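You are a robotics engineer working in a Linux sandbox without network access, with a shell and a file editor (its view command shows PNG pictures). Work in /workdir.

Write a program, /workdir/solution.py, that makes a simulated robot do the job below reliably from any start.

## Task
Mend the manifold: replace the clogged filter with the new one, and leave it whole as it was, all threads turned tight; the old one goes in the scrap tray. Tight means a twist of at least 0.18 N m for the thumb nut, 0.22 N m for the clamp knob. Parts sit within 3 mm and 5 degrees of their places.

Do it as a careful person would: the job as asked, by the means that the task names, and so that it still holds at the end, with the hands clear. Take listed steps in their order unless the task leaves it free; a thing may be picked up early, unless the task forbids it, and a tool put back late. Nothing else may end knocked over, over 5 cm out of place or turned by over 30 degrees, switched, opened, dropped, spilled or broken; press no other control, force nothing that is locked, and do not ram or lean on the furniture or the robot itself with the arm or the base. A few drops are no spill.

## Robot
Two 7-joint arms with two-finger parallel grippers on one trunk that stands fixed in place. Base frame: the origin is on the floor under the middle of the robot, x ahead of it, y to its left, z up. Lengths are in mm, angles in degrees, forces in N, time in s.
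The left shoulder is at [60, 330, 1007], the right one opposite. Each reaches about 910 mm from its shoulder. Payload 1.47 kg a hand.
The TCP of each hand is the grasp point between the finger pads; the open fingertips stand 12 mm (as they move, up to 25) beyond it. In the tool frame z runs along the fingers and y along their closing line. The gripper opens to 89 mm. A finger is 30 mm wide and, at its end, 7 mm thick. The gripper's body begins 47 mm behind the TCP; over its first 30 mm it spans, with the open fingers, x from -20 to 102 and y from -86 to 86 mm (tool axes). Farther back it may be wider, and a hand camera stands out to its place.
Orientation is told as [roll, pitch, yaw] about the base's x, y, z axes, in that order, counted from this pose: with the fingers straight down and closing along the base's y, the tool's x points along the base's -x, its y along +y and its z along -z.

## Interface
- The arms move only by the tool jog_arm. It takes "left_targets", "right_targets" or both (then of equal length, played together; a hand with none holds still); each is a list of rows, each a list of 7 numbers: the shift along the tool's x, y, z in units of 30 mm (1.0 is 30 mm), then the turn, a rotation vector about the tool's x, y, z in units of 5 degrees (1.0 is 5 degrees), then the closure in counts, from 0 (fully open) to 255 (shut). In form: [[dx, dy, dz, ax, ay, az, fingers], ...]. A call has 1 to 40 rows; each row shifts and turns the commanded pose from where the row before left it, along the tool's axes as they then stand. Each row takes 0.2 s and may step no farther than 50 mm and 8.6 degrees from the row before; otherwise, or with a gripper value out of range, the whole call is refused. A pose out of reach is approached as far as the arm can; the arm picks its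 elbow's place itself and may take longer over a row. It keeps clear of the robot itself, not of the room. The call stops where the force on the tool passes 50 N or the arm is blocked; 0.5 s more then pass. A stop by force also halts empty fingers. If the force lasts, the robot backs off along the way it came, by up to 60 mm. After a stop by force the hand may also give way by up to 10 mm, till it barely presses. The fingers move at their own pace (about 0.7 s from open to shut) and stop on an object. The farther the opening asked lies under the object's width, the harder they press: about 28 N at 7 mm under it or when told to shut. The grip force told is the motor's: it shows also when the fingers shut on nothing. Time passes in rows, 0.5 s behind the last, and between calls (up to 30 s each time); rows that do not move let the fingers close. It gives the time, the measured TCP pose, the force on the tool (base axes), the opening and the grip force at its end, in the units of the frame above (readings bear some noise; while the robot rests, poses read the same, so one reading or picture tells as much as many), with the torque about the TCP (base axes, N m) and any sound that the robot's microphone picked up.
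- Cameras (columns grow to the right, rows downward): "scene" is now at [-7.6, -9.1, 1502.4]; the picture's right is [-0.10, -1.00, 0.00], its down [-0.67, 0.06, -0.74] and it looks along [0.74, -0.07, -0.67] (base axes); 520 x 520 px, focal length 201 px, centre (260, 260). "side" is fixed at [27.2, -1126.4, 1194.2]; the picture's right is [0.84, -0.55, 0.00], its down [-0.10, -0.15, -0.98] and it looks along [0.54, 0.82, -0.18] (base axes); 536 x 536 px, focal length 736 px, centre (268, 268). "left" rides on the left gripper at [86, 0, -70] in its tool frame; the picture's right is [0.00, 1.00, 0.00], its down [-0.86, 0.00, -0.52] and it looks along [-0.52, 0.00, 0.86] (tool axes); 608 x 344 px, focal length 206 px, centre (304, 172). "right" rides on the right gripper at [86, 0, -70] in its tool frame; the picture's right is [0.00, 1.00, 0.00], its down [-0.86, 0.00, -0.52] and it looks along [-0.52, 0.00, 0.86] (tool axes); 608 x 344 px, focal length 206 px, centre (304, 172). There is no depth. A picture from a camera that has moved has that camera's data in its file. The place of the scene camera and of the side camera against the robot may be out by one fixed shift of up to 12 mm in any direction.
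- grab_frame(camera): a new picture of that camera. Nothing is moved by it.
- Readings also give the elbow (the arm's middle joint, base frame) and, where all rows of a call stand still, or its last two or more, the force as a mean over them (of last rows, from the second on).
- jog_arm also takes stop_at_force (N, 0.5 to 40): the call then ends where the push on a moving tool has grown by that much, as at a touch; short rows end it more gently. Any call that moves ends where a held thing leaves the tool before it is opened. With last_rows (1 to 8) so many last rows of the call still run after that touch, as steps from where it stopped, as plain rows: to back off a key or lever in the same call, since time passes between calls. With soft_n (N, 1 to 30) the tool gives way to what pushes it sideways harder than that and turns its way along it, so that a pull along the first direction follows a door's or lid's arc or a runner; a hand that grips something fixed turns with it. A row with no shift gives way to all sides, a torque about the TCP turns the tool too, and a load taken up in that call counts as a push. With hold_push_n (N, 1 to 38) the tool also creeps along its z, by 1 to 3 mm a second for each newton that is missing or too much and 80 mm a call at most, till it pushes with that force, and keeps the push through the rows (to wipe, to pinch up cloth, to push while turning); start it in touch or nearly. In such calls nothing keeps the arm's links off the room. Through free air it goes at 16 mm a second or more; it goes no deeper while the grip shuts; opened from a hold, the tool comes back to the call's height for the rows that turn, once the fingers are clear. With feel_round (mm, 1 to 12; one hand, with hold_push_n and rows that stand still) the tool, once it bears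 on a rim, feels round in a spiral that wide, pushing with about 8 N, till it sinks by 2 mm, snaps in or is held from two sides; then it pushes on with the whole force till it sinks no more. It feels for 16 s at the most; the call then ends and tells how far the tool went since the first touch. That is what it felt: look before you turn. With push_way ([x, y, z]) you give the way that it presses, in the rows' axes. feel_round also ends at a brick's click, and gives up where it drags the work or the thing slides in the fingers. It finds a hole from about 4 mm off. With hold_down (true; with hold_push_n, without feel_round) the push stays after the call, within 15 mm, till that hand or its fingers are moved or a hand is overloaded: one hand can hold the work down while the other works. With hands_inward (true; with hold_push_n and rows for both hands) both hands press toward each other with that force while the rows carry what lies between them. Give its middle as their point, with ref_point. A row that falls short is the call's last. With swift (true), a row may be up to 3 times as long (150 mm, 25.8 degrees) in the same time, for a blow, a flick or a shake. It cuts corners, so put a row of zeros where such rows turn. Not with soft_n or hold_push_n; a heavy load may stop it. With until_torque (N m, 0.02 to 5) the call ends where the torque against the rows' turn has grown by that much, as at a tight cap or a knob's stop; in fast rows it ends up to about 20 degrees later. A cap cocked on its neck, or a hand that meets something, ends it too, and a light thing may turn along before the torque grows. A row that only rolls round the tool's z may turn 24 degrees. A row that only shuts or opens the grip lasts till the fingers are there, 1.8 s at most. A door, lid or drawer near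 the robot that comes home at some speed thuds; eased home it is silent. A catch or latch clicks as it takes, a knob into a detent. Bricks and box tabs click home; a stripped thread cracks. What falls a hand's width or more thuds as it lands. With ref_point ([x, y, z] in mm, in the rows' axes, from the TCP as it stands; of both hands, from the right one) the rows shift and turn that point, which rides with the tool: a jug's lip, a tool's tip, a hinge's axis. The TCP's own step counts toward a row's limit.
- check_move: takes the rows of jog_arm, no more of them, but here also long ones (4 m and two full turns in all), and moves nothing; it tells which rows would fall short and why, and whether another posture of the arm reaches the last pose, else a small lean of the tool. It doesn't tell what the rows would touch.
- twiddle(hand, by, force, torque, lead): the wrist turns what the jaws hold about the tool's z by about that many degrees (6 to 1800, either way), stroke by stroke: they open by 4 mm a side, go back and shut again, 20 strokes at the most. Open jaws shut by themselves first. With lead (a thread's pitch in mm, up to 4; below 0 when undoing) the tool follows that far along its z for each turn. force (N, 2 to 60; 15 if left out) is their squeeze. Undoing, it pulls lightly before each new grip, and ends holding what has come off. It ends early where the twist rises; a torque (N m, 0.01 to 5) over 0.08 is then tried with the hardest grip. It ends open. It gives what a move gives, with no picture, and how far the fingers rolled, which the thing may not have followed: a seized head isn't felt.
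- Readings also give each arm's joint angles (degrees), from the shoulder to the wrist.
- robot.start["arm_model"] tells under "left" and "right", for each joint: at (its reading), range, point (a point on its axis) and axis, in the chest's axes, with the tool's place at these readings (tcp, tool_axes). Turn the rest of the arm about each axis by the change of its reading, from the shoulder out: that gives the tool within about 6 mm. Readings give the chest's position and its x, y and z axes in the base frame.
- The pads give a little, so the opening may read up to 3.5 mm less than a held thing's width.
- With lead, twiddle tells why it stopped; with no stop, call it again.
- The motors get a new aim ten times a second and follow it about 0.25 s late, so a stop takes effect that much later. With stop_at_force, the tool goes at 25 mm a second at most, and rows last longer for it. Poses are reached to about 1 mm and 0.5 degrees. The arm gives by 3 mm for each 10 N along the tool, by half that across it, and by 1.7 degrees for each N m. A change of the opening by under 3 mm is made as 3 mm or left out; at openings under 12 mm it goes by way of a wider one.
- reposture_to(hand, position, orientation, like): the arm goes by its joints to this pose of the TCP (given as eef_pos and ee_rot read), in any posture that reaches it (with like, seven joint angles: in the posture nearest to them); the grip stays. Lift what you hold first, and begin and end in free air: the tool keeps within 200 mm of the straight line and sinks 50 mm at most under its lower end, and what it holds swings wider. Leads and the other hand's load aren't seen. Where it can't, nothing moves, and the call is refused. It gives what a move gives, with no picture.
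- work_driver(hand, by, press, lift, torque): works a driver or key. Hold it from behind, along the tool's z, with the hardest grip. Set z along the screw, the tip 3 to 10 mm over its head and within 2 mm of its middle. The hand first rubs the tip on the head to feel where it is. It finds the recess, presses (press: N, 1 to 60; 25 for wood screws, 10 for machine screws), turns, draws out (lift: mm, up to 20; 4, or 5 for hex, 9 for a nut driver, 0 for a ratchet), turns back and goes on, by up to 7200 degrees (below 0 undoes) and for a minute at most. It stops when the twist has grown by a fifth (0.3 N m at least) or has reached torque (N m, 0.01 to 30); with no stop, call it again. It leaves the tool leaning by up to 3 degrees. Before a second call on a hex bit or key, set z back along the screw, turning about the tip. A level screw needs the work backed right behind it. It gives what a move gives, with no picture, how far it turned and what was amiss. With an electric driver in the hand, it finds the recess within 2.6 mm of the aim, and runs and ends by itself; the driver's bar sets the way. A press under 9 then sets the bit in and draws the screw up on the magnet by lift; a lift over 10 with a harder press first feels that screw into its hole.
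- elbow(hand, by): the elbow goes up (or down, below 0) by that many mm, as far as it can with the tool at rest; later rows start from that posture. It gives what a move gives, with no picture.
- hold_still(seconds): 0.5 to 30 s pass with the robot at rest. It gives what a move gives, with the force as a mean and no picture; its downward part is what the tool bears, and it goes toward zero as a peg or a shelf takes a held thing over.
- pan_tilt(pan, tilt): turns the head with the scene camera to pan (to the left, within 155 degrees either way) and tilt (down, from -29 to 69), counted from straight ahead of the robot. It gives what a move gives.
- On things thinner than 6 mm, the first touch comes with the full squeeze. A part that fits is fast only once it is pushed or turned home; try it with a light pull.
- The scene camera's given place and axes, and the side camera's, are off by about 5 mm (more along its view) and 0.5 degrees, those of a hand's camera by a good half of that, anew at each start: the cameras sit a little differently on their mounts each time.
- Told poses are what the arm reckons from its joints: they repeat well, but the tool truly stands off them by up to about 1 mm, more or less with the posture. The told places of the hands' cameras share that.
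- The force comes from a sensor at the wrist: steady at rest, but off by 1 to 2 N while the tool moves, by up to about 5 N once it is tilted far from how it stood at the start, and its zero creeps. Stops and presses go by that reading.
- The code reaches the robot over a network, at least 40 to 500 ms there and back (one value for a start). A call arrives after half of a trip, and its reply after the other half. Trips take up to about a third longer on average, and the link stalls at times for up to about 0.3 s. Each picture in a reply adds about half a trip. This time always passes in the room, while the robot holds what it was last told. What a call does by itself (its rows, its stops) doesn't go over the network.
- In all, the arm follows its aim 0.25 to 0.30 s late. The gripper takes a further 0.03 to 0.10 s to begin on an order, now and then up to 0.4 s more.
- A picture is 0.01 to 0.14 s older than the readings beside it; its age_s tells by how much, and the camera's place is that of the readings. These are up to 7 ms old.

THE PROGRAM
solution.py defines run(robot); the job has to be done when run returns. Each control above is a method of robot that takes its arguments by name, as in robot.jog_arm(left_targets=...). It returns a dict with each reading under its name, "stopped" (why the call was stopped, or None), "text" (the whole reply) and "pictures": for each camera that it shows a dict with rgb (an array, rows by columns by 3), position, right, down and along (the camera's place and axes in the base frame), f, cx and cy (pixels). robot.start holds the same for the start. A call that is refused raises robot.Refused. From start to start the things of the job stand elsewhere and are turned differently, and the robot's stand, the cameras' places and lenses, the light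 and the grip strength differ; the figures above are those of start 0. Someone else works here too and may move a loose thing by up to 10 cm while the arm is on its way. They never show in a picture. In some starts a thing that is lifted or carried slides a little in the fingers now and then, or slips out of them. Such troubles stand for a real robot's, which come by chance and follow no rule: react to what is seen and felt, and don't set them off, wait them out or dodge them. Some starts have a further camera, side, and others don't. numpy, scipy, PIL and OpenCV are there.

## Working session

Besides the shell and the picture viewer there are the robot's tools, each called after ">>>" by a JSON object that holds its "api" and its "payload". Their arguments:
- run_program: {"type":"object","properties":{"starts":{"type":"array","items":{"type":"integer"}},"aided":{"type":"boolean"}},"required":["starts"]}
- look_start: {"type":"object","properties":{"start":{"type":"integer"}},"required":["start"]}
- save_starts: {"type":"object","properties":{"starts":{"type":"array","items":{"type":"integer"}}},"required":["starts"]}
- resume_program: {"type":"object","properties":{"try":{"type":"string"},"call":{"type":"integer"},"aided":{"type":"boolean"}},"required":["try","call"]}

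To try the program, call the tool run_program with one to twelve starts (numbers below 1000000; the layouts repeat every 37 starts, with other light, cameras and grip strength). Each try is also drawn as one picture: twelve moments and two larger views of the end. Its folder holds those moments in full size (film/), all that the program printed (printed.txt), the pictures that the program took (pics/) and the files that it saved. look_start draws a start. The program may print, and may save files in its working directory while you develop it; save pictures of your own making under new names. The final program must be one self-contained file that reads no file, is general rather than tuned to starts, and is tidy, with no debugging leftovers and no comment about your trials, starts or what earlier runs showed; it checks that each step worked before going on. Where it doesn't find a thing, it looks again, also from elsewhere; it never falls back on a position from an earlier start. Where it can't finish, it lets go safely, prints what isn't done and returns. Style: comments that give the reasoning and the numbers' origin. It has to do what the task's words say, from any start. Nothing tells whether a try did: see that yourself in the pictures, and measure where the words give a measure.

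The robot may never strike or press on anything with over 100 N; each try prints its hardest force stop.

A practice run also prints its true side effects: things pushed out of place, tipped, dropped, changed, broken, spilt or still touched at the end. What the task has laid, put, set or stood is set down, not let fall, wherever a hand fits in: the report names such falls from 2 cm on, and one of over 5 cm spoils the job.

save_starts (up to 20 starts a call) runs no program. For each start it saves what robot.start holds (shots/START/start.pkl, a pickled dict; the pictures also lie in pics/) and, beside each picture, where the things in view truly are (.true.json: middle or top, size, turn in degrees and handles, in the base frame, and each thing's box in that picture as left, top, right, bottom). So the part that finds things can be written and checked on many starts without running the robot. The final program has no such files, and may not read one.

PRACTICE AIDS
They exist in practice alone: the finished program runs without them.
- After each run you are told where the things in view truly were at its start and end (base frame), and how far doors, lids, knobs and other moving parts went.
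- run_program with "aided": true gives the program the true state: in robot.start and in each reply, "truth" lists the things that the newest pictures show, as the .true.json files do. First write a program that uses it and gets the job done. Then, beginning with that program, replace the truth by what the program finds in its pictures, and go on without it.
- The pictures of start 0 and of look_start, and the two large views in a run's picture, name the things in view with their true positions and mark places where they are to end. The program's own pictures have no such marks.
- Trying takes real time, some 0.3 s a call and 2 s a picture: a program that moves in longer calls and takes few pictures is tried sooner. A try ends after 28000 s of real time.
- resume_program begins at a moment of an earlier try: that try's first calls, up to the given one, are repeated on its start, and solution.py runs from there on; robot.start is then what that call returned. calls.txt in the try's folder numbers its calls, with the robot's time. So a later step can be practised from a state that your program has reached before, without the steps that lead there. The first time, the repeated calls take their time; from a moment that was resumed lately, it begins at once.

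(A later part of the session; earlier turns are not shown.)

>>> {"api": "run_program", "payload": {"starts": [1058,1059,1060,1061,1062,1063,1064,1065,1066,1067,1068,1069]}}

```text
start 1058: the program ran to its end; ended at 1059 s after 532 calls; force stops 0; side effects: none; picture: runs/087_start1058/film.png
truly, at the start (base frame, mm): bowl seal middle [640.0, -150.0, 782.0], turned -90.0 degrees; new filter middle [628.0, -438.0, 770.0], turned -77.0 degrees; filter bowl middle [640.0, -150.0, 831.0], turned -90.0 degrees; fiber washer middle [640.0, -150.0, 880.0], turned -90.0 degrees; clamp knob middle [640.0, -150.0, 894.0], turned -90.0 degrees; scrap top [649.0, 105.0, 744.0], turned -55.0 degrees
truly, at the end (base frame, mm): bowl seal middle [640.0, -150.0, 782.0], turned -90.0 degrees; new filter middle [640.0, -151.0, 818.0], turned -49.0 degrees; filter bowl middle [640.0, -150.0, 831.0], turned -105.0 degrees; fiber washer middle [640.0, -150.0, 880.0], turned -76.0 degrees; clamp knob middle [640.0, -150.0, 894.0], turned -73.0 degrees; clogged filter middle [650.0, 104.0, 774.0], turned -85.0 degrees; scrap top [649.0, 105.0, 744.0], turned -55.0 degrees
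t 1059.0 calls 532 views 77 cpu 23

start 1059: the program ran to its end; ended at 1261 s after 760 calls; force stops 0; side effects: none; picture: runs/087_start1059/film.png
truly, at the start (base frame, mm): bowl seal middle [640.0, -50.0, 782.0], turned -90.0 degrees; new filter middle [629.0, -226.0, 770.0], turned 176.0 degrees; filter bowl middle [640.0, -50.0, 831.0], turned -90.0 degrees; fiber washer middle [640.0, -50.0, 880.0], turned -90.0 degrees; clamp knob middle [640.0, -50.0, 894.0], turned -90.0 degrees; scrap top [688.0, 294.0, 744.0], turned -53.0 degrees
truly, at the end (base frame, mm): bowl seal middle [640.0, -50.0, 782.0], turned -90.0 degrees; new filter middle [640.0, -50.0, 818.0], turned 172.0 degrees; filter bowl middle [639.0, -50.0, 831.0], turned -45.0 degrees; fiber washer middle [640.0, -50.0, 880.0], turned -124.0 degrees; clamp knob middle [640.0, -50.0, 894.0], turned -95.0 degrees; clogged filter middle [691.0, 297.0, 774.0], turned -93.0 degrees; scrap top [688.0, 294.0, 744.0], turned -53.0 degrees; scrap tray middle [688.0, 294.0, 755.0], turned -53.0 degrees
Note: the thumb nut slipped from the fingers.
Note: the fiber washer slipped from the fingers.
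t 1261.4 calls 760 views 107 cpu 37

start 1060: the program ran to its end; ended at 1094 s after 574 calls; force stops 0; side effects: none; picture: runs/087_start1060/film.png
truly, at the start (base frame, mm): bowl seal middle [640.0, -50.0, 782.0], turned -90.0 degrees; new filter middle [602.0, -429.0, 770.0], turned -5.0 degrees; filter bowl middle [640.0, -50.0, 831.0], turned -90.0 degrees; clamp knob middle [640.0, -50.0, 894.0], turned -90.0 degrees; scrap top [749.0, 289.0, 744.0], turned -121.0 degrees
truly, at the end (base frame, mm): bowl seal middle [640.0, -50.0, 782.0], turned -90.0 degrees; new filter middle [641.0, -49.0, 818.0], turned 31.0 degrees; end disc middle [640.0, -50.0, 851.0], turned -75.0 degrees; filter bowl middle [640.0, -50.0, 831.0], turned -106.0 degrees; thumb nut middle [640.0, -50.0, 859.0], turned -17.0 degrees; clamp knob middle [640.0, -50.0, 894.0], turned -76.0 degrees; clogged filter middle [749.0, 287.0, 774.0], turned -100.0 degrees; scrap top [749.0, 289.0, 744.0], turned -121.0 degrees; scrap tray middle [749.0, 289.0, 755.0], turned -121.0 degrees
t 1093.5 calls 574 views 84 cpu 26

start 1061: the program ran to its end; ended at 945 s after 540 calls; force stops 0; side effects: none; picture: runs/087_start1061/film.png
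truly, at the start (base frame, mm): bowl seal middle [640.0, -100.0, 782.0], turned -90.0 degrees; new filter middle [646.0, -279.0, 770.0], turned 49.0 degrees; filter bowl middle [640.0, -100.0, 831.0], turned -90.0 degrees; fiber washer middle [640.0, -100.0, 880.0], turned -90.0 degrees; clamp knob middle [640.0, -100.0, 894.0], turned -90.0 degrees; scrap top [611.0, 103.0, 744.0], turned -125.0 degrees
truly, at the end (base frame, mm): bowl seal middle [640.0, -100.0, 782.0], turned -90.0 degrees; new filter middle [641.0, -100.0, 818.0], turned 66.0 degrees; filter bowl middle [640.0, -100.0, 831.0], turned -60.0 degrees; fiber washer middle [640.0, -100.0, 880.0], turned -105.0 degrees; clamp knob middle [640.0, -100.0, 894.0], turned -83.0 degrees; clogged filter middle [609.0, 102.0, 774.0], turned -88.0 degrees; scrap top [611.0, 103.0, 744.0], turned -125.0 degrees
t 944.5 calls 540 views 77 cpu 23

start 1062: the program ran to its end; ended at 968 s after 544 calls; force stops 0; side effects: none; picture: runs/087_start1062/film.png
truly, at the start (base frame, mm): bowl seal middle [640.0, -50.0, 782.0], turned -90.0 degrees; new filter middle [725.0, -222.0, 770.0], turned -161.0 degrees; filter bowl middle [640.0, -50.0, 831.0], turned -90.0 degrees; fiber washer middle [640.0, -50.0, 880.0], turned -90.0 degrees; clamp knob middle [640.0, -50.0, 894.0], turned -90.0 degrees; scrap top [660.0, 283.0, 744.0], turned -67.0 degrees
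truly, at the end (base frame, mm): bowl seal middle [640.0, -50.0, 782.0], turned -90.0 degrees; new filter middle [640.0, -50.0, 818.0], turned 170.0 degrees; filter bowl middle [640.0, -50.0, 831.0], turned -65.0 degrees; fiber washer middle [640.0, -50.0, 880.0], turned -106.0 degrees; clamp knob middle [640.0, -50.0, 894.0], turned -87.0 degrees; clogged filter middle [661.0, 285.0, 774.0], turned -85.0 degrees; scrap top [660.0, 283.0, 744.0], turned -67.0 degrees; scrap tray middle [660.0, 283.0, 755.0], turned -67.0 degrees
t 967.6 calls 544 views 77 cpu 24

start 1063: the program ran to its end; ended at 1068 s after 575 calls; force stops 0; side effects: none; picture: runs/087_start1063/film.png
truly, at the start (base frame, mm): bowl seal middle [640.0, 0.0, 782.0], turned -90.0 degrees; new filter middle [674.0, -288.0, 770.0], turned 47.0 degrees; filter bowl middle [640.0, 0.0, 831.0], turned -90.0 degrees; fiber washer middle [640.0, 0.0, 880.0], turned -90.0 degrees; clamp knob middle [640.0, 0.0, 894.0], turned -90.0 degrees; scrap top [781.0, 327.0, 744.0], turned -52.0 degrees
truly, at the end (base frame, mm): bowl seal middle [640.0, 0.0, 782.0], turned -90.0 degrees; new filter middle [640.0, 0.0, 818.0], turned 73.0 degrees; end disc middle [640.0, 0.0, 851.0], turned -15.0 degrees; filter bowl middle [640.0, 0.0, 831.0], turned -105.0 degrees; fiber washer middle [640.0, 0.0, 880.0], turned -78.0 degrees; thumb nut middle [640.0, 0.0, 859.0], turned -13.0 degrees; clamp knob middle [640.0, 0.0, 894.0], turned -74.0 degrees; clogged filter middle [780.0, 322.0, 774.0], turned -101.0 degrees; scrap top [781.0, 327.0, 744.0], turned -52.0 degrees
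t 1067.5 calls 575 views 85 cpu 26

start 1064: the program ran to its end; ended at 1056 s after 582 calls; force stops 0; side effects: none; picture: runs/087_start1064/film.png
truly, at the start (base frame, mm): bowl seal middle [640.0, 0.0, 782.0], turned -90.0 degrees; new filter middle [668.0, -221.0, 770.0], turned 114.0 degrees; filter bowl middle [640.0, 0.0, 831.0], turned -90.0 degrees; fiber washer middle [640.0, 0.0, 880.0], turned -90.0 degrees; clamp knob middle [640.0, 0.0, 894.0], turned -90.0 degrees; scrap top [696.0, 282.0, 744.0], turned -101.0 degrees
truly, at the end (base frame, mm): bowl seal middle [640.0, 0.0, 782.0], turned -90.0 degrees; new filter middle [640.0, 0.0, 818.0], turned 127.0 degrees; filter bowl middle [640.0, 0.0, 831.0], turned -119.0 degrees; fiber washer middle [640.0, 0.0, 880.0], turned -127.0 degrees; clamp knob middle [640.0, 0.0, 894.0], turned -89.0 degrees; clogged filter middle [701.0, 285.0, 774.0], turned -109.0 degrees; scrap top [696.0, 282.0, 744.0], turned -101.0 degrees; scrap tray middle [696.0, 282.0, 755.0], turned -101.0 degrees
t 1056.3 calls 582 views 78 cpu 23

start 1065: the program ran to its end; ended at 1057 s after 586 calls; force stops 0; side effects: none; picture: runs/087_start1065/film.png
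truly, at the start (base frame, mm): bowl seal middle [690.0, -100.0, 782.0], turned -90.0 degrees; new filter middle [603.0, -185.0, 770.0], turned -63.0 degrees; filter bowl middle [690.0, -100.0, 831.0], turned -90.0 degrees; fiber washer middle [690.0, -100.0, 880.0], turned -90.0 degrees; clamp knob middle [690.0, -100.0, 894.0], turned -90.0 degrees; scrap top [707.0, 246.0, 744.0], turned -81.0 degrees
truly, at the end (base frame, mm): bowl seal middle [690.0, -100.0, 782.0], turned -90.0 degrees; new filter middle [690.0, -100.0, 818.0], turned -44.0 degrees; filter bowl middle [690.0, -100.0, 831.0], turned -60.0 degrees; fiber washer middle [690.0, -100.0, 880.0], turned -105.0 degrees; clamp knob middle [690.0, -100.0, 894.0], turned -73.0 degrees; clogged filter middle [709.0, 247.0, 774.0], turned -94.0 degrees; scrap top [707.0, 246.0, 744.0], turned -81.0 degrees; scrap tray middle [707.0, 246.0, 755.0], turned -81.0 degrees
t 1057.4 calls 586 views 83 cpu 26

start 1066: the program ran to its end; ended at 1022 s after 594 calls; force stops 0; side effects: none; picture: runs/087_start1066/film.png
truly, at the start (base frame, mm): bowl seal middle [640.0, -100.0, 782.0], turned -90.0 degrees; new filter middle [661.0, -277.0, 770.0], turned -11.0 degrees; filter bowl middle [640.0, -100.0, 831.0], turned -90.0 degrees; fiber washer middle [640.0, -100.0, 880.0], turned -90.0 degrees; clamp knob middle [640.0, -100.0, 894.0], turned -90.0 degrees; scrap top [722.0, 234.0, 744.0], turned -99.0 degrees
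truly, at the end (base frame, mm): bowl seal middle [640.0, -100.0, 782.0], turned -90.0 degrees; new filter middle [640.0, -99.0, 818.0], turned 6.0 degrees; filter bowl middle [640.0, -100.0, 831.0], turned -60.0 degrees; fiber washer middle [640.0, -100.0, 880.0], turned -75.0 degrees; clamp knob middle [640.0, -100.0, 894.0], turned -95.0 degrees; clogged filter middle [720.0, 240.0, 774.0], turned -93.0 degrees; scrap top [722.0, 234.0, 744.0], turned -99.0 degrees; scrap tray middle [722.0, 234.0, 755.0], turned -99.0 degrees
t 1021.9 calls 594 views 85 cpu 25

start 1067: the program ran to its end; ended at 999 s after 584 calls; force stops 0; side effects: none; picture: runs/087_start1067/film.png
truly, at the start (base frame, mm): bowl seal middle [640.0, -50.0, 782.0], turned -90.0 degrees; new filter middle [683.0, -320.0, 770.0], turned -21.0 degrees; filter bowl middle [640.0, -50.0, 831.0], turned -90.0 degrees; fiber washer middle [640.0, -50.0, 880.0], turned -90.0 degrees; clamp knob middle [640.0, -50.0, 894.0], turned -90.0 degrees; scrap top [615.0, 263.0, 744.0], turned -60.0 degrees
truly, at the end (base frame, mm): bowl seal middle [640.0, -50.0, 782.0], turned -90.0 degrees; new filter middle [640.0, -50.0, 818.0], turned 4.0 degrees; end disc middle [640.0, -50.0, 851.0], turned -68.0 degrees; filter bowl middle [640.0, -50.0, 831.0], turned -105.0 degrees; fiber washer middle [640.0, -50.0, 880.0], turned -75.0 degrees; clamp knob middle [640.0, -50.0, 894.0], turned -78.0 degrees; clogged filter middle [616.0, 269.0, 774.0], turned -84.0 degrees; scrap top [615.0, 263.0, 744.0], turned -60.0 degrees; scrap tray middle [615.0, 263.0, 755.0], turned -60.0 degrees
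Note: the end disc slipped from the fingers.
t 999.4 calls 584 views 83 cpu 27

start 1068: the program ran to its end; ended at 1318 s after 741 calls; force stops 0; side effects: none; picture: runs/087_start1068/film.png
truly, at the start (base frame, mm): bowl seal middle [640.0, -150.0, 782.0], turned -90.0 degrees; new filter middle [560.0, -299.0, 770.0], turned -148.0 degrees; filter bowl middle [640.0, -150.0, 831.0], turned -90.0 degrees; clamp knob middle [640.0, -150.0, 894.0], turned -90.0 degrees; scrap top [679.0, 174.0, 744.0], turned -83.0 degrees
truly, at the end (base frame, mm): bowl seal middle [640.0, -150.0, 782.0], turned -90.0 degrees; new filter middle [640.0, -150.0, 818.0], turned -163.0 degrees; end disc middle [640.0, -150.0, 851.0], turned -139.0 degrees; filter bowl middle [640.0, -150.0, 831.0], turned -60.0 degrees; thumb nut middle [640.0, -150.0, 859.0], turned -165.0 degrees; clamp knob middle [640.0, -150.0, 894.0], turned -90.0 degrees; clogged filter middle [680.0, 176.0, 774.0], turned -83.0 degrees; scrap top [679.0, 174.0, 744.0], turned -83.0 degrees; scrap tray middle [679.0, 174.0, 755.0], turned -83.0 degrees
t 1317.5 calls 741 views 77 cpu 23

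start 1069: the program ran to its end; ended at 1187 s after 609 calls; force stops 0; side effects: none; picture: runs/087_start1069/film.png
truly, at the start (base frame, mm): bowl seal middle [640.0, -100.0, 782.0], turned -90.0 degrees; new filter middle [538.0, -199.0, 770.0], turned 51.0 degrees; filter bowl middle [640.0, -100.0, 831.0], turned -90.0 degrees; fiber washer middle [640.0, -100.0, 880.0], turned -90.0 degrees; clamp knob middle [640.0, -100.0, 894.0], turned -90.0 degrees; scrap top [680.0, 163.0, 744.0], turned -69.0 degrees
truly, at the end (base frame, mm): bowl seal middle [640.0, -100.0, 782.0], turned -90.0 degrees; new filter middle [641.0, -100.0, 818.0], turned 57.0 degrees; filter bowl middle [640.0, -100.0, 831.0], turned -60.0 degrees; fiber washer middle [640.0, -100.0, 880.0], turned -88.0 degrees; clamp knob middle [640.0, -100.0, 894.0], turned -76.0 degrees; clogged filter middle [682.0, 161.0, 774.0], turned -88.0 degrees; scrap top [680.0, 163.0, 744.0], turned -69.0 degrees; scrap tray middle [680.0, 163.0, 755.0], turned -69.0 degrees
Note: the fiber washer slipped from the fingers.
t 1186.7 calls 609 views 89 cpu 32
```

```bash
cd /workdir; cat dev/verify.py | head -50; python3 dev/verify.py 087; ls runs/087_start1068; cat runs/087_start1068/printed.txt | tail -20
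```

```text
import re,sys,glob
for f in sorted(sum((glob.glob(f'/workdir/runs/{a}*/trace.txt') for a in sys.argv[1:]),[])):
    L=open(f).read().split('\n'); out=[]
    lvl=[float(x) for x in re.findall(r'-?\d+\.\d+',next(l for l in L if '< survey' in l).split('post')[1])[:3]][2]
    for i,l in enumerate(L):
        if '< screw_tight = True' in l:
            j=max(k for k in range(i) if '> screw_tight' in L[k]); name=re.search(r'screw_tight\(\w+,([a-z ]+)',L[j])[1]
            rolls=[x for x in L[j:i] if 'roll(' in x]; M=[float(re.search(r' M (-?[\d.]+)',x)[1]) for x in rolls]
            g=max(k for k in range(j,i) if 'grip(' in L[k]); zero=float(re.search(r' M (-?[\d.]+)',L[g-2])[1]) if ' M ' in L[g-2] else float(re.search(r' M (-?[\d.]+)',L[g-1])[1])
            turn=sum(float(re.search(r'roll\(\w+,(-?[\d.]+)',x)[1]) for x in rolls if re.search(r'roll\(\w+,-',x) and '= True' in x)
            out.append(f"{name[:5]} max {max(M)-zero:.2f} last {M[-1]-zero:.2f} n {len(M)} z {float(re.search(r' z ([0-9.]+)',rolls[-1])[1])-lvl:.1f}")
    print(f.split('/')[-2],' | '.join(out),'| sounds',[re.sub(r'.*SOUND ','',l)[:60] for l in L if 'SOUND' in l],'locates',sum('> locate' in l for l in L),'mishaps',sum(l.count('Mishap') for l in L))
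087_start1058 thumb max 0.37 last 0.36 n 27 z 141.0 | clamp max 0.50 last 0.50 n 33 z 176.2 | sounds [] locates 0 mishaps 0
087_start1059 thumb max 0.37 last 0.34 n 126 z 141.0 | clamp max 0.42 last 0.42 n 41 z 175.8 | sounds ['heard: thud', 'heard: thud'] locates 2 mishaps 0
087_start1060 thumb max 0.35 last 0.35 n 33 z 140.7 | clamp max 0.47 last 0.47 n 36 z 175.5 | sounds [] locates 0 mishaps 0
087_start1061 thumb max 0.34 last 0.33 n 34 z 140.8 | clamp max 0.37 last 0.37 n 30 z 175.9 | sounds [] locates 0 mishaps 0
087_start1062 thumb max 0.40 last 0.40 n 23 z 142.0 | clamp max 0.44 last 0.39 n 40 z 175.7 | sounds [] locates 0 mishaps 0
087_start1063 thumb max 0.35 last 0.35 n 32 z 142.0 | clamp max 0.41 last 0.38 n 33 z 176.2 | sounds [] locates 0 mishaps 0
087_start1064 thumb max 0.36 last 0.34 n 52 z 140.8 | clamp max 0.38 last 0.38 n 36 z 176.4 | sounds [] locates 0 mishaps 0
087_start1065 thumb max 0.37 last 0.37 n 45 z 140.7 | clamp max 0.37 last 0.36 n 34 z 175.8 | sounds [] locates 0 mishaps 0
087_start1066 thumb max 0.37 last 0.37 n 49 z 141.1 | clamp max 0.51 last 0.51 n 38 z 176.0 | sounds [] locates 0 mishaps 0
087_start1067 thumb max 0.36 last 0.33 n 44 z 141.0 | clamp max 0.44 last 0.38 n 32 z 176.3 | sounds ['heard: thud'] locates 1 mishaps 0
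087_start1068 thumb max 0.38 last 0.34 n 229 z 141.8 | clamp max 0.48 last 0.48 n 35 z 176.4 | sounds [] locates 0 mishaps 0
087_start1069 thumb max 0.35 last 0.35 n 46 z 140.9 | clamp max 0.45 last 0.42 n 35 z 176.5 | sounds [] locates 1 mishaps 0
calls.txt
film
film.png
pics
printed.txt
solution.py
trace.txt
views.pkl
t 1317.5 calls 741 views 77 cpu 23
```

View /workdir/runs/087_start1059/film.png

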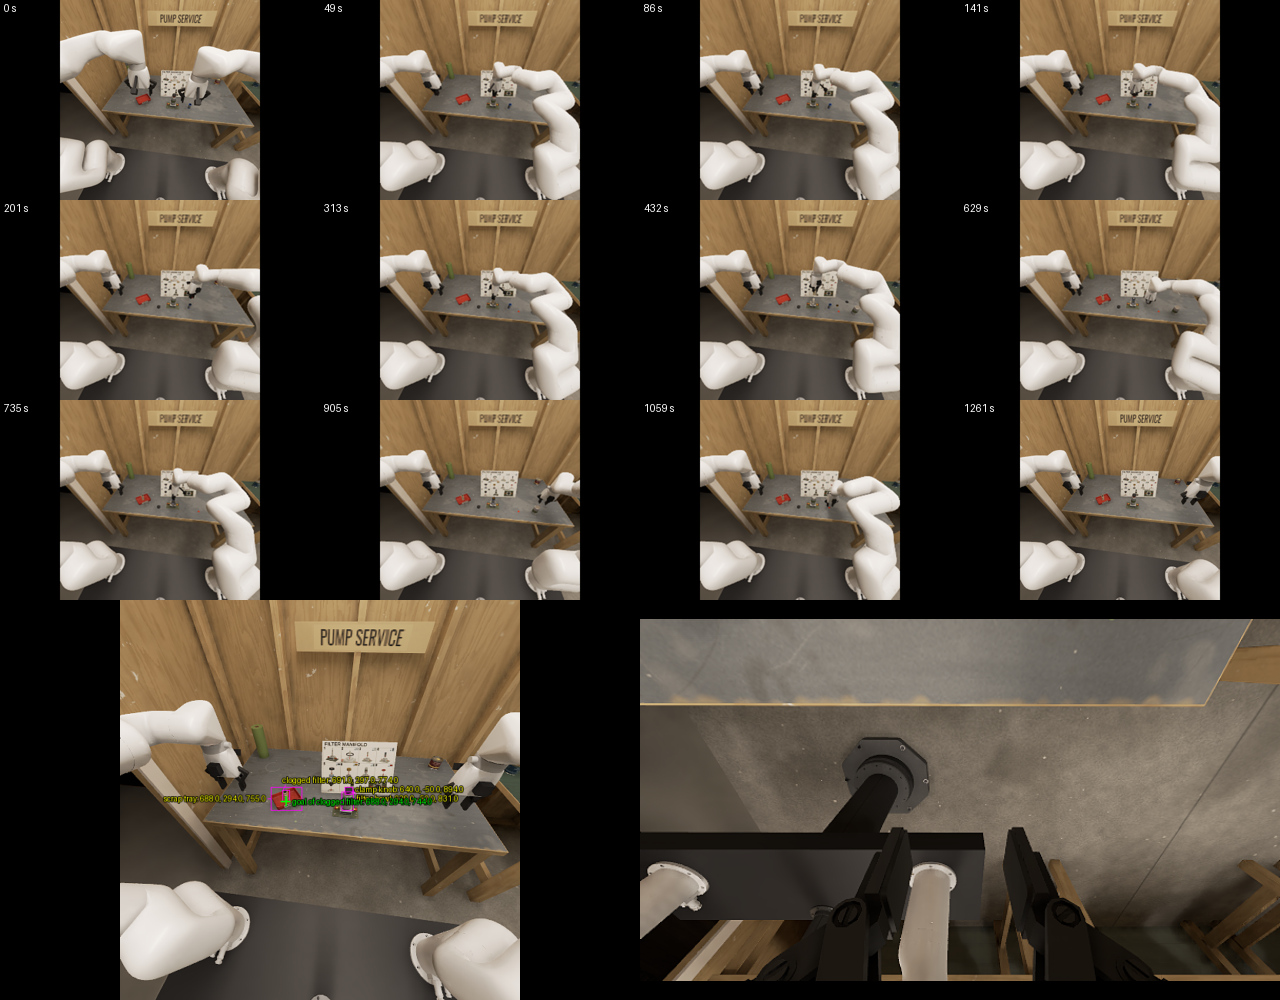

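```bash
cd /workdir; for r in 1059 1067 1069; do echo == $r; grep -n -E "Dropped|SOUND|> locate|< locate|> bring|< examine" runs/087_start$r/trace.txt | cut -c1-170 | grep -v "> bring" ; done; python3 dev/stops.py 2>/dev/null | tail -5; head -20 dev/stops.py
```

```text
== 1059
702:  631.3 #365       SOUND heard: thud
703:  631.3 #365    ! go(right,([657.65 -209.60 930.80],-19.27,0.00),pace=35) Dropped the thumb nut slipped from the fingers
704:  631.3 #365   ! carry(right,([639.77 -50.60 935.80],-19.27,0.00)) Dropped the thumb nut slipped from the fingers
705:  631.3 #365  ! put_on_post(right) Dropped the thumb nut slipped from the fingers
708:  634.2 #367  > locate(thumb nut,trusting=True)
721:  643.6 #373   < examine = (0.96,([637.59 -207.55 739.42],[0.00 0.00 1.00])) 
722:  643.6 #373  < locate = None loose middle [637.59 -207.55 744.92] axis [0.00 0.00 1.00]
1046:  987.2 #598       SOUND heard: thud
1047:  987.2 #598    ! go(right,([611.24 -208.00 934.80],-154.27,0.00),pace=35) Dropped the fiber washer slipped from the fingers
1048:  987.2 #598   ! carry(right,([639.83 -50.57 934.80],-154.27,0.00)) Dropped the fiber washer slipped from the fingers
1049:  987.2 #598  ! put_on_post(right) Dropped the fiber washer slipped from the fingers
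1052:  989.6 #600  > locate(fiber washer,trusting=True)
1062:  998.1 #607   < examine = (0.48,([636.63 -221.51 750.42],[0.99 0.10 0.00])) 
1080: 1011.3 #616   < examine = (0.46,([636.38 -102.38 750.42],[-0.99 -0.13 0.00])) 
1091: 1020.9 #622   < examine = (0.81,([639.49 -226.66 750.42],[-0.99 0.17 0.00])) 
1092: 1020.9 #622  < locate = None loose middle [637.52 -226.32 750.42] axis [0.99 -0.17 -0.00]
== 1067
536:  509.9 #304       SOUND heard: thud
537:  509.9 #304    ! go(right,([734.65 -161.28 935.40],-154.23,0.00),pace=35) Dropped the end disc slipped from the fingers
538:  509.9 #304   ! carry(right,([639.91 -50.00 935.40],-154.23,0.00)) Dropped the end disc slipped from the fingers
539:  509.9 #304  ! put_on_post(right) Dropped the end disc slipped from the fingers
542:  512.0 #306  > locate(end disc,trusting=True)
560:  521.6 #314   < examine = (0.87,([734.59 -163.72 739.72],[0.00 0.00 1.00])) 
561:  521.6 #314  < locate = None loose middle [734.59 -163.72 742.72] axis [0.00 0.00 1.00]
== 1069
158:  220.1 #116    ! go(right,([640.09 -101.26 933.03],-158.46,0),pace=5,touch=15) Dropped the fiber washer slipped from the fingers
159:  220.1 #116   ! lift(right) Dropped the fiber washer slipped from the fingers
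160:  220.1 #116  ! take_off(fiber washer,fn) Dropped the fiber washer slipped from the fingers
163:  223.0 #118  > locate(fiber washer,trusting=True)
178:  234.5 #126   < examine = (0.59,([640.09 -101.26 879.50],[0.00 0.00 1.00])) 
200:  254.0 #134   < examine = (0.00,([682.91 89.79 745.97],[0.39 -0.92 0.00])) 
213:  268.5 #142   < examine = (0.00,([617.21 185.09 751.50],[-0.96 -0.29 0.00])) 
231:  285.3 #151   < examine = (0.68,([640.09 -101.26 879.78],[0.00 0.00 1.00])) 
246:  297.3 #158   < examine = (0.70,([640.09 -101.26 879.87],[0.00 0.00 1.00])) 
247:  297.3 #158  < locate = None stack middle [640.09 -101.26 880.50] axis [0.00 0.00 1.00]
fiber washer 58 first try 54
     065_start1003 [13.3, 13.1, 13.2, 13.8, 14.3, -0.3]
     077_start1018 [13.0, 13.2, 13.6, 13.4, 13.2, -0.1]
     078_start1030 [14.3, 14.4, 14.5, 14.6, 14.3, 0.2]
clamp knob 58 first try 58
import re,glob,collections
out=collections.defaultdict(list)
for f in sorted(glob.glob('/workdir/runs/0(65|77)*_start*/trace.txt')+[g for n in ('065','077','078','082','083') for g in glob.glob(f'/workdir/runs/{n}_start*/trace.txt')]):
    L=open(f).read().split('\n'); part=None; zs=None
    for l in L:
        m=re.search(r'> bring\(([a-z ]+),',l)
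        if m: part=m[1]
        if '> thread_on' in l: zs=[]
        if zs is not None:
            m=re.search(r'go\(\w+,\(\[\S+ \S+ (\S+)\].*touch=5,bound=True\) = (\w+).* z ([\d.]+)',l)
            if m: zs.append(round(float(m[3])-float(m[1])-6,1))
            if '< thread_on' in l or '! thread_on' in l:
                out[part].append((f.split('/')[3],zs)); zs=None
for p,v in out.items():
    print(p,len(v),'first try',sum(len(z)==1 for _,z in v))
    for n,z in v:
        if len(z)>2 or (p=='filter bowl' and len(z)>1): print('    ',n,z[:22])
```

>>> {"api": "run_program", "payload": {"starts": [1046,1048,1053,1070,1071,1072,1073,1074,1075,1076,1077,1078]}}

```text
start 1046: the program ran to its end; ended at 1565 s after 731 calls; force stops 0; side effects: none; picture: runs/088_start1046/film.png
truly, at the start (base frame, mm): bowl seal middle [690.0, -50.0, 782.0], turned -90.0 degrees; new filter middle [772.0, -372.0, 770.0], turned -169.0 degrees; filter bowl middle [690.0, -50.0, 831.0], turned -90.0 degrees; fiber washer middle [690.0, -50.0, 880.0], turned -90.0 degrees; clamp knob middle [690.0, -50.0, 894.0], turned -90.0 degrees; scrap top [734.0, 286.0, 744.0], turned -116.0 degrees
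truly, at the end (base frame, mm): bowl seal middle [690.0, -50.0, 782.0], turned -90.0 degrees; new filter middle [689.0, -51.0, 818.0], turned -141.0 degrees; end disc middle [690.0, -50.0, 851.0], turned -49.0 degrees; filter bowl middle [689.0, -50.0, 831.0], turned -105.0 degrees; fiber washer middle [690.0, -50.0, 880.0], turned -75.0 degrees; thumb nut middle [690.0, -50.0, 859.0], turned -26.0 degrees; clamp knob middle [690.0, -50.0, 894.0], turned -74.0 degrees; clogged filter middle [737.0, 288.0, 774.0], turned -72.0 degrees; scrap top [734.0, 286.0, 744.0], turned -116.0 degrees; scrap tray middle [734.0, 286.0, 755.0], turned -116.0 degrees
t 1564.8 calls 731 views 115 cpu 49

start 1048: the program ran to its end; ended at 1208 s after 637 calls; force stops 0; side effects: none; picture: runs/088_start1048/film.png
truly, at the start (base frame, mm): bowl seal middle [690.0, -50.0, 782.0], turned -90.0 degrees; new filter middle [770.0, -395.0, 770.0], turned -107.0 degrees; filter bowl middle [690.0, -50.0, 831.0], turned -90.0 degrees; fiber washer middle [690.0, -50.0, 880.0], turned -90.0 degrees; clamp knob middle [690.0, -50.0, 894.0], turned -90.0 degrees; scrap top [680.0, 163.0, 744.0], turned -121.0 degrees
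truly, at the end (base frame, mm): bowl seal middle [690.0, -51.0, 782.0], turned -90.0 degrees; new filter middle [689.0, -50.0, 818.0], turned -79.0 degrees; filter bowl middle [690.0, -50.0, 831.0], turned -60.0 degrees; fiber washer middle [690.0, -50.0, 880.0], turned -75.0 degrees; clamp knob middle [690.0, -50.0, 894.0], turned -73.0 degrees; clogged filter middle [679.0, 164.0, 774.0], turned -90.0 degrees; scrap top [680.0, 163.0, 744.0], turned -121.0 degrees; scrap tray middle [680.0, 163.0, 755.0], turned -121.0 degrees
Note: the thumb nut slipped from the fingers.
Note: the thumb nut slipped from the fingers.
t 1207.4 calls 637 views 105 cpu 41

start 1053: the program ran to its end; ended at 1104 s after 573 calls; force stops 0; side effects: none; picture: runs/088_start1053/film.png
truly, at the start (base frame, mm): bowl seal middle [690.0, 50.0, 782.0], turned -90.0 degrees; new filter middle [685.0, -110.0, 770.0], turned 48.0 degrees; filter bowl middle [690.0, 50.0, 831.0], turned -90.0 degrees; fiber washer middle [690.0, 50.0, 880.0], turned -90.0 degrees; clamp knob middle [690.0, 50.0, 894.0], turned -90.0 degrees; scrap top [726.0, 390.0, 744.0], turned -89.0 degrees
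truly, at the end (base frame, mm): bowl seal middle [690.0, 50.0, 782.0], turned -90.0 degrees; new filter middle [691.0, 49.0, 818.0], turned 59.0 degrees; filter bowl middle [690.0, 50.0, 831.0], turned -133.0 degrees; fiber washer middle [690.0, 50.0, 880.0], turned -105.0 degrees; clamp knob middle [690.0, 50.0, 894.0], turned -86.0 degrees; clogged filter middle [726.0, 392.0, 774.0], turned -91.0 degrees; scrap top [726.0, 390.0, 744.0], turned -89.0 degrees; scrap tray middle [726.0, 390.0, 755.0], turned -89.0 degrees
t 1103.7 calls 573 views 79 cpu 29

start 1070: the program ran to its end; ended at 1042 s after 573 calls; force stops 0; side effects: none; picture: runs/088_start1070/film.png
truly, at the start (base frame, mm): bowl seal middle [640.0, -50.0, 782.0], turned -90.0 degrees; new filter middle [529.0, -70.0, 770.0], turned 29.0 degrees; filter bowl middle [640.0, -50.0, 831.0], turned -90.0 degrees; clamp knob middle [640.0, -50.0, 894.0], turned -90.0 degrees; scrap top [819.0, 249.0, 744.0], turned -128.0 degrees
truly, at the end (base frame, mm): bowl seal middle [640.0, -50.0, 782.0], turned -90.0 degrees; new filter middle [640.0, -50.0, 818.0], turned -5.0 degrees; end disc middle [640.0, -50.0, 851.0], turned -58.0 degrees; filter bowl middle [640.0, -50.0, 831.0], turned -105.0 degrees; thumb nut middle [640.0, -50.0, 859.0], turned -19.0 degrees; clamp knob middle [640.0, -50.0, 894.0], turned -76.0 degrees; clogged filter middle [818.0, 255.0, 774.0], turned -116.0 degrees; scrap top [819.0, 249.0, 744.0], turned -128.0 degrees
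t 1042.1 calls 573 views 84 cpu 25

start 1071: the program ran to its end; ended at 1189 s after 540 calls; force stops 0; side effects: none; picture: runs/088_start1071/film.png
truly, at the start (base frame, mm): bowl seal middle [640.0, -50.0, 782.0], turned -90.0 degrees; new filter middle [739.0, -268.0, 770.0], turned 98.0 degrees; filter bowl middle [640.0, -50.0, 831.0], turned -90.0 degrees; fiber washer middle [640.0, -50.0, 880.0], turned -90.0 degrees; clamp knob middle [640.0, -50.0, 894.0], turned -90.0 degrees; scrap top [689.0, 215.0, 744.0], turned -101.0 degrees
truly, at the end (base frame, mm): bowl seal middle [640.0, -50.0, 782.0], turned -90.0 degrees; new filter middle [640.0, -49.0, 818.0], turned 118.0 degrees; filter bowl middle [640.0, -50.0, 831.0], turned -61.0 degrees; fiber washer middle [640.0, -50.0, 880.0], turned -106.0 degrees; clamp knob middle [640.0, -50.0, 894.0], turned -71.0 degrees; clogged filter middle [685.0, 213.0, 774.0], turned -89.0 degrees; scrap top [689.0, 215.0, 744.0], turned -101.0 degrees; scrap tray middle [689.0, 215.0, 755.0], turned -101.0 degrees
t 1188.8 calls 540 views 78 cpu 20

start 1072: the program ran to its end; ended at 1214 s after 578 calls; force stops 0; side effects: none; picture: runs/088_start1072/film.png
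truly, at the start (base frame, mm): bowl seal middle [640.0, -50.0, 782.0], turned -90.0 degrees; new filter middle [528.0, -189.0, 770.0], turned 63.0 degrees; filter bowl middle [640.0, -50.0, 831.0], turned -90.0 degrees; fiber washer middle [640.0, -50.0, 880.0], turned -90.0 degrees; clamp knob middle [640.0, -50.0, 894.0], turned -90.0 degrees; scrap top [737.0, 230.0, 744.0], turned -130.0 degrees
truly, at the end (base frame, mm): bowl seal middle [640.0, -50.0, 782.0], turned -90.0 degrees; new filter middle [641.0, -49.0, 818.0], turned 71.0 degrees; filter bowl middle [640.0, -50.0, 831.0], turned -61.0 degrees; fiber washer middle [640.0, -50.0, 880.0], turned -105.0 degrees; clamp knob middle [640.0, -50.0, 894.0], turned -74.0 degrees; clogged filter middle [739.0, 231.0, 774.0], turned -92.0 degrees; scrap top [737.0, 230.0, 744.0], turned -130.0 degrees
t 1213.4 calls 578 views 87 cpu 26

start 1073: the program ran to its end; ended at 1125 s after 560 calls; force stops 0; side effects: none; picture: runs/088_start1073/film.png
truly, at the start (base frame, mm): bowl seal middle [690.0, -100.0, 782.0], turned -90.0 degrees; new filter middle [576.0, -181.0, 770.0], turned -146.0 degrees; filter bowl middle [690.0, -100.0, 831.0], turned -90.0 degrees; fiber washer middle [690.0, -100.0, 880.0], turned -90.0 degrees; clamp knob middle [690.0, -100.0, 894.0], turned -90.0 degrees; scrap top [745.0, 180.0, 744.0], turned -55.0 degrees
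truly, at the end (base frame, mm): bowl seal middle [690.0, -100.0, 782.0], turned -90.0 degrees; new filter middle [691.0, -99.0, 818.0], turned -157.0 degrees; end disc middle [690.0, -100.0, 851.0], turned -75.0 degrees; filter bowl middle [690.0, -99.0, 831.0], turned -105.0 degrees; fiber washer middle [690.0, -100.0, 880.0], turned -75.0 degrees; clamp knob middle [690.0, -100.0, 894.0], turned -71.0 degrees; clogged filter middle [749.0, 182.0, 774.0], turned -88.0 degrees; scrap top [745.0, 180.0, 744.0], turned -55.0 degrees
t 1125.0 calls 560 views 77 cpu 21

start 1074: the program ran to its end; ended at 1141 s after 568 calls; force stops 0; side effects: none; picture: runs/088_start1074/film.png
truly, at the start (base frame, mm): bowl seal middle [640.0, -100.0, 782.0], turned -90.0 degrees; new filter middle [605.0, -438.0, 770.0], turned -176.0 degrees; filter bowl middle [640.0, -100.0, 831.0], turned -90.0 degrees; fiber washer middle [640.0, -100.0, 880.0], turned -90.0 degrees; clamp knob middle [640.0, -100.0, 894.0], turned -90.0 degrees; scrap top [649.0, 105.0, 744.0], turned -72.0 degrees
truly, at the end (base frame, mm): bowl seal middle [640.0, -100.0, 782.0], turned -90.0 degrees; new filter middle [640.0, -99.0, 818.0], turned -143.0 degrees; filter bowl middle [640.0, -100.0, 831.0], turned -60.0 degrees; fiber washer middle [640.0, -100.0, 880.0], turned -75.0 degrees; clamp knob middle [640.0, -100.0, 894.0], turned -78.0 degrees; clogged filter middle [650.0, 108.0, 774.0], turned -89.0 degrees; scrap top [649.0, 105.0, 744.0], turned -72.0 degrees
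Note: the thumb nut slipped from the fingers.
t 1141.2 calls 568 views 83 cpu 25

start 1075: the program ran to its end; ended at 1137 s after 595 calls; force stops 0; side effects: none; picture: runs/088_start1075/film.png
truly, at the start (base frame, mm): bowl seal middle [690.0, -150.0, 782.0], turned -90.0 degrees; new filter middle [716.0, -310.0, 770.0], turned 57.0 degrees; filter bowl middle [690.0, -150.0, 831.0], turned -90.0 degrees; fiber washer middle [690.0, -150.0, 880.0], turned -90.0 degrees; clamp knob middle [690.0, -150.0, 894.0], turned -90.0 degrees; scrap top [648.0, 67.0, 744.0], turned -94.0 degrees
truly, at the end (base frame, mm): bowl seal middle [690.0, -150.0, 782.0], turned -90.0 degrees; new filter middle [690.0, -150.0, 818.0], turned 60.0 degrees; filter bowl middle [690.0, -150.0, 831.0], turned -60.0 degrees; fiber washer middle [690.0, -150.0, 880.0], turned -68.0 degrees; clamp knob middle [690.0, -150.0, 894.0], turned -71.0 degrees; clogged filter middle [647.0, 67.0, 774.0], turned -86.0 degrees; scrap top [648.0, 67.0, 744.0], turned -94.0 degrees
Note: the fiber washer slipped from the fingers.
t 1136.8 calls 595 views 88 cpu 29

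start 1076: the program ran to its end; ended at 1032 s after 568 calls; force stops 0; side effects: none; picture: runs/088_start1076/film.png
truly, at the start (base frame, mm): bowl seal middle [640.0, -150.0, 782.0], turned -90.0 degrees; new filter middle [698.0, -468.0, 770.0], turned -109.0 degrees; filter bowl middle [640.0, -150.0, 831.0], turned -90.0 degrees; fiber washer middle [640.0, -150.0, 880.0], turned -90.0 degrees; clamp knob middle [640.0, -150.0, 894.0], turned -90.0 degrees; scrap top [610.0, 210.0, 744.0], turned -53.0 degrees
truly, at the end (base frame, mm): bowl seal middle [640.0, -150.0, 782.0], turned -90.0 degrees; new filter middle [640.0, -150.0, 818.0], turned -95.0 degrees; filter bowl middle [640.0, -150.0, 831.0], turned -106.0 degrees; fiber washer middle [640.0, -150.0, 880.0], turned -75.0 degrees; clamp knob middle [640.0, -150.0, 894.0], turned -73.0 degrees; clogged filter middle [614.0, 218.0, 774.0], turned -92.0 degrees; scrap top [610.0, 210.0, 744.0], turned -53.0 degrees; scrap tray middle [610.0, 210.0, 755.0], turned -53.0 degrees
Note: the end disc slipped from the fingers.
t 1032.1 calls 568 views 86 cpu 29

start 1077: the program ran to its end; ended at 1184 s after 601 calls; force stops 0; side effects: none; picture: runs/088_start1077/film.png
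truly, at the start (base frame, mm): bowl seal middle [640.0, -100.0, 782.0], turned -90.0 degrees; new filter middle [671.0, -242.0, 770.0], turned -87.0 degrees; filter bowl middle [640.0, -100.0, 831.0], turned -90.0 degrees; fiber washer middle [640.0, -100.0, 880.0], turned -90.0 degrees; clamp knob middle [640.0, -100.0, 894.0], turned -90.0 degrees; scrap top [690.0, 248.0, 744.0], turned -100.0 degrees
truly, at the end (base frame, mm): bowl seal middle [640.0, -100.0, 782.0], turned -90.0 degrees; new filter middle [640.0, -100.0, 818.0], turned -74.0 degrees; filter bowl middle [640.0, -100.0, 831.0], turned -67.0 degrees; fiber washer middle [640.0, -100.0, 880.0], turned -107.0 degrees; clamp knob middle [640.0, -100.0, 894.0], turned -76.0 degrees; clogged filter middle [691.0, 249.0, 774.0], turned -83.0 degrees; scrap top [690.0, 248.0, 744.0], turned -100.0 degrees; scrap tray middle [690.0, 248.0, 755.0], turned -100.0 degrees
t 1184.0 calls 601 views 89 cpu 69

start 1078: the program ran to its end; ended at 986 s after 557 calls; force stops 0; side effects: none; picture: runs/088_start1078/film.png
truly, at the start (base frame, mm): bowl seal middle [640.0, 50.0, 782.0], turned -90.0 degrees; new filter middle [715.0, -45.0, 770.0], turned -71.0 degrees; filter bowl middle [640.0, 50.0, 831.0], turned -90.0 degrees; fiber washer middle [640.0, 50.0, 880.0], turned -90.0 degrees; clamp knob middle [640.0, 50.0, 894.0], turned -90.0 degrees; scrap top [661.0, 418.0, 744.0], turned -74.0 degrees
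truly, at the end (base frame, mm): bowl seal middle [640.0, 49.0, 782.0], turned -90.0 degrees; new filter middle [639.0, 51.0, 818.0], turned -68.0 degrees; filter bowl middle [640.0, 50.0, 831.0], turned -75.0 degrees; fiber washer middle [640.0, 50.0, 880.0], turned -105.0 degrees; clamp knob middle [640.0, 50.0, 894.0], turned -85.0 degrees; clogged filter middle [665.0, 412.0, 774.0], turned -86.0 degrees; scrap top [661.0, 418.0, 744.0], turned -74.0 degrees; scrap tray middle [661.0, 418.0, 755.0], turned -74.0 degrees
t 986.4 calls 557 views 77 cpu 21
```

```bash
cd /workdir; python3 dev/verify.py 088; for r in 1046 1077; do echo == $r; grep -n -E "Dropped|SOUND|> locate|< locate|> bring|< examine|< park|< pick|< measure|< thread_on" runs/088_start$r/trace.txt | cut -c1-150 ; done
```

```text
088_start1046 thumb max 0.37 last 0.34 n 76 z 140.6 | clamp max 0.41 last 0.41 n 32 z 175.5 | sounds [] locates 7 mishaps 0
088_start1048 thumb max 0.35 last 0.35 n 26 z 141.3 | clamp max 0.42 last 0.40 n 34 z 175.8 | sounds [] locates 4 mishaps 0
088_start1053 thumb max 0.37 last 0.37 n 43 z 140.8 | clamp max 0.47 last 0.47 n 36 z 175.9 | sounds [] locates 1 mishaps 0
088_start1070 thumb max 0.38 last 0.36 n 33 z 140.8 | clamp max 0.46 last 0.37 n 36 z 175.9 | sounds [] locates 0 mishaps 0
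088_start1071 thumb max 0.36 last 0.36 n 31 z 141.4 | clamp max 0.41 last 0.37 n 32 z 175.6 | sounds [] locates 0 mishaps 0
088_start1072 thumb max 0.35 last 0.35 n 27 z 141.7 | clamp max 0.43 last 0.43 n 38 z 176.0 | sounds [] locates 1 mishaps 0
088_start1073 thumb max 0.38 last 0.37 n 46 z 141.2 | clamp max 0.38 last 0.37 n 32 z 175.8 | sounds [] locates 0 mishaps 0
088_start1074 thumb max 0.37 last 0.37 n 27 z 141.2 | clamp max 0.47 last 0.41 n 38 z 175.7 | sounds [] locates 1 mishaps 0
088_start1075 thumb max 0.35 last 0.34 n 40 z 140.6 | clamp max 0.38 last 0.38 n 32 z 176.2 | sounds ['heard: thud'] locates 1 mishaps 0
088_start1076 thumb max 0.38 last 0.36 n 25 z 141.7 | clamp max 0.44 last 0.44 n 33 z 176.3 | sounds ['heard: thud'] locates 1 mishaps 0
088_start1077 thumb max 0.36 last 0.36 n 44 z 140.9 | clamp max 0.45 last 0.45 n 37 z 175.8 | sounds [] locates 1 mishaps 0
088_start1078 thumb max 0.36 last 0.33 n 45 z 140.5 | clamp max 0.42 last 0.39 n 29 z 176.5 | sounds [] locates 0 mishaps 0
== 1046
59:   81.6 #43  > bring(clamp knob,fn,None)
144:  221.7 #108  < park = True 
145:  221.7 #108 > bring(fiber washer,fn,None)
184:  258.3 #128  < park = True 
185:  258.3 #128 > bring(filter bowl,fn,None)
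227:  300.5 #148  < park = True 
228:  300.5 #148 > bring(thumb nut,fn,None)
316:  452.1 #217  < park = True 
317:  452.1 #217 > bring(end disc,fn,None)
356:  492.4 #237  < park = True 
357:  492.4 #237 > bring(clogged filter,fn,fn)
1025:  533.8 #256  < park = True 
1067:  556.9 #268   < measure = ([600.52 -129.86 739.92],[0.00 0.00 1.00]) 
1081:  570.8 #275  < pick = left 
1101:  591.6 #285 > bring(new filter,fn,fn)
1143:  614.0 #296   < measure = ([771.93 -372.35 739.92],[0.00 0.00 1.00]) 
1157:  627.7 #303  < pick = right 
1170:  655.2 #310   < thread_on = True 
1179:  659.4 #313   > locate(new filter)
1196:  671.7 #320    < examine = (0.81,([689.97 -49.94 784.26],[0.00 0.00 1.00])) 
1197:  671.7 #320   < locate = None stack middle [689.97 -49.94 814.26] axis [0.00 0.00 1.00]
1199:  671.7 #320  > locate(new filter,trusting=True)
1214:  685.7 #326   < examine = (0.79,([689.97 -49.94 785.98],[0.00 0.00 1.00])) 
1215:  685.7 #326  < locate = None stack middle [689.97 -49.94 817.92] axis [0.00 0.00 1.00]
1242:  731.1 #340   < thread_on = True 
1251:  735.7 #343   > locate(new filter)
1267:  747.8 #350    < examine = (0.79,([689.97 -49.94 784.69],[0.00 0.00 1.00])) 
1268:  747.8 #350   < locate = None stack middle [689.97 -49.94 814.69] axis [0.00 0.00 1.00]
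1270:  747.8 #350  > locate(new filter,trusting=True)
1285:  762.1 #356   < examine = (0.79,([689.97 -49.94 783.91],[0.00 0.00 1.00])) 
1286:  762.1 #356  < locate = None stack middle [689.97 -49.94 813.91] axis [0.00 0.00 1.00]
1327:  825.0 #378   < thread_on = True 
1336:  829.2 #381   > locate(new filter)
1353:  842.8 #389    < examine = (0.80,([689.97 -49.94 783.91],[0.00 0.00 1.00])) 
1354:  842.8 #389   < locate = None stack middle [689.97 -49.94 813.91] axis [0.00 0.00 1.00]
1356:  842.8 #389  > locate(new filter,trusting=True)
1371:  857.2 #395   < examine = (0.80,([689.97 -49.94 784.41],[0.00 0.00 1.00])) 
1372:  857.2 #395  < locate = None stack middle [689.97 -49.94 814.41] axis [0.00 0.00 1.00]
1413:  919.7 #417   < thread_on = True 
1422:  923.9 #420   > locate(new filter)
1438:  936.2 #427    < examine = (0.79,([689.97 -49.94 785.06],[0.00 0.00 1.00])) 
1439:  936.2 #427   < locate = None stack middle [689.97 -49.94 817.92] axis [0.00 0.00 1.00]
1441:  936.2 #427 > bring(end disc,fn,fn)
1480:  958.5 #438   < measure = ([739.73 -280.36 739.92],[0.00 0.00 1.00]) 
1494:  971.2 #445  < pick = right 
1507:  994.0 #452   < thread_on = True 
1516:  997.8 #455 > bring(thumb nut,fn,fn)
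1549: 1017.3 #466   < measure = ([640.40 -280.08 739.92],[0.00 0.00 1.00]) 
1563: 1030.1 #473  < pick = right 
1676: 1242.5 #584   < thread_on = True 
1682: 1246.0 #587 > bring(filter bowl,fn,fn)
1710: 1268.1 #596   < measure = ([640.86 99.83 739.92],[0.00 0.00 1.00]) 
1726: 1283.0 #603  < pick = right 
1748: 1316.4 #614   < thread_on = True 
1756: 1320.4 #617 > bring(fiber washer,fn,fn)
1785: 1341.4 #629   < measure = ([719.44 -200.05 739.92],[0.00 0.00 1.00]) 
1799: 1354.5 #636  < pick = right 
1812: 1369.5 #642   < thread_on = True 
1818: 1372.6 #645 > bring(clamp knob,fn,fn)
1843: 1391.5 #656   < measure = ([639.77 -200.01 739.92],[0.00 0.00 1.00]) 
1857: 1405.6 #663  < pick = right 
1924: 1556.5 #727   < thread_on = True 
== 1077
59:   71.5 #42  > bring(clamp knob,fn,None)
143:  196.3 #107  < park = True 
144:  196.3 #107 > bring(fiber washer,fn,None)
183:  228.3 #127  < park = True 
184:  228.3 #127 > bring(filter bowl,fn,None)
228:  267.7 #149  < park = True 
229:  267.7 #149 > bring(thumb nut,fn,None)
319:  397.9 #216  < park = True 
320:  397.9 #216 > bring(end disc,fn,None)
367:  439.7 #239  < park = True 
368:  439.7 #239 > bring(clogged filter,fn,fn)
407:  483.6 #261 > bring(new filter,fn,fn)
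451:  502.6 #272   < measure = ([671.11 -241.20 741.21],[0.00 0.00 1.00]) 
465:  514.5 #279  < pick = right 
478:  538.8 #286   < thread_on = True 
488:  542.5 #289 > bring(end disc,fn,fn)
524:  560.3 #300   < measure = ([579.42 -489.12 741.21],[0.00 0.00 1.00]) 
538:  571.1 #307  < pick = right 
553:  596.0 #316   < thread_on = True 
562:  599.4 #319 > bring(thumb nut,fn,fn)
595:  622.9 #331   < measure = ([589.14 120.35 741.21],[0.00 0.00 1.00]) 
609:  634.2 #338  < pick = right 
688:  787.8 #415   < thread_on = True 
696:  791.0 #418 > bring(filter bowl,fn,fn)
717:  804.0 #425  > locate(filter bowl,trusting=True)
731:  812.7 #431   < examine = (0.00,([650.77 -395.55 799.16],[0.56 0.09 0.83])) 
757:  846.3 #440   < examine = (0.00,([639.17 -100.26 676.45],[0.00 0.00 1.00])) 
775:  864.9 #448   < examine = (0.00,([666.82 -156.50 694.79],[-0.18 0.60 0.78])) 
799:  889.6 #454   < examine = (0.86,([745.88 -312.53 741.21],[0.00 0.00 1.00])) 
800:  889.6 #454  < locate = None loose middle [745.88 -312.53 788.21] axis [0.00 0.00 1.00]
822:  907.6 #461   < measure = ([746.21 -312.12 741.21],[0.00 0.00 1.00]) 
839:  920.7 #468  < pick = right 
861:  951.5 #479   < thread_on = True 
869:  954.8 #482 > bring(fiber washer,fn,fn)
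897:  979.0 #494   < measure = ([579.09 41.15 741.21],[0.00 0.00 1.00]) 
911:  990.1 #501  < pick = right 
924: 1003.3 #507   < thread_on = True 
930: 1006.1 #510 > bring(clamp knob,fn,fn)
955: 1022.8 #521   < measure = ([577.17 -291.13 741.21],[0.00 0.00 1.00]) 
969: 1034.8 #528  < pick = right 
1041: 1175.8 #597   < thread_on = True 
```

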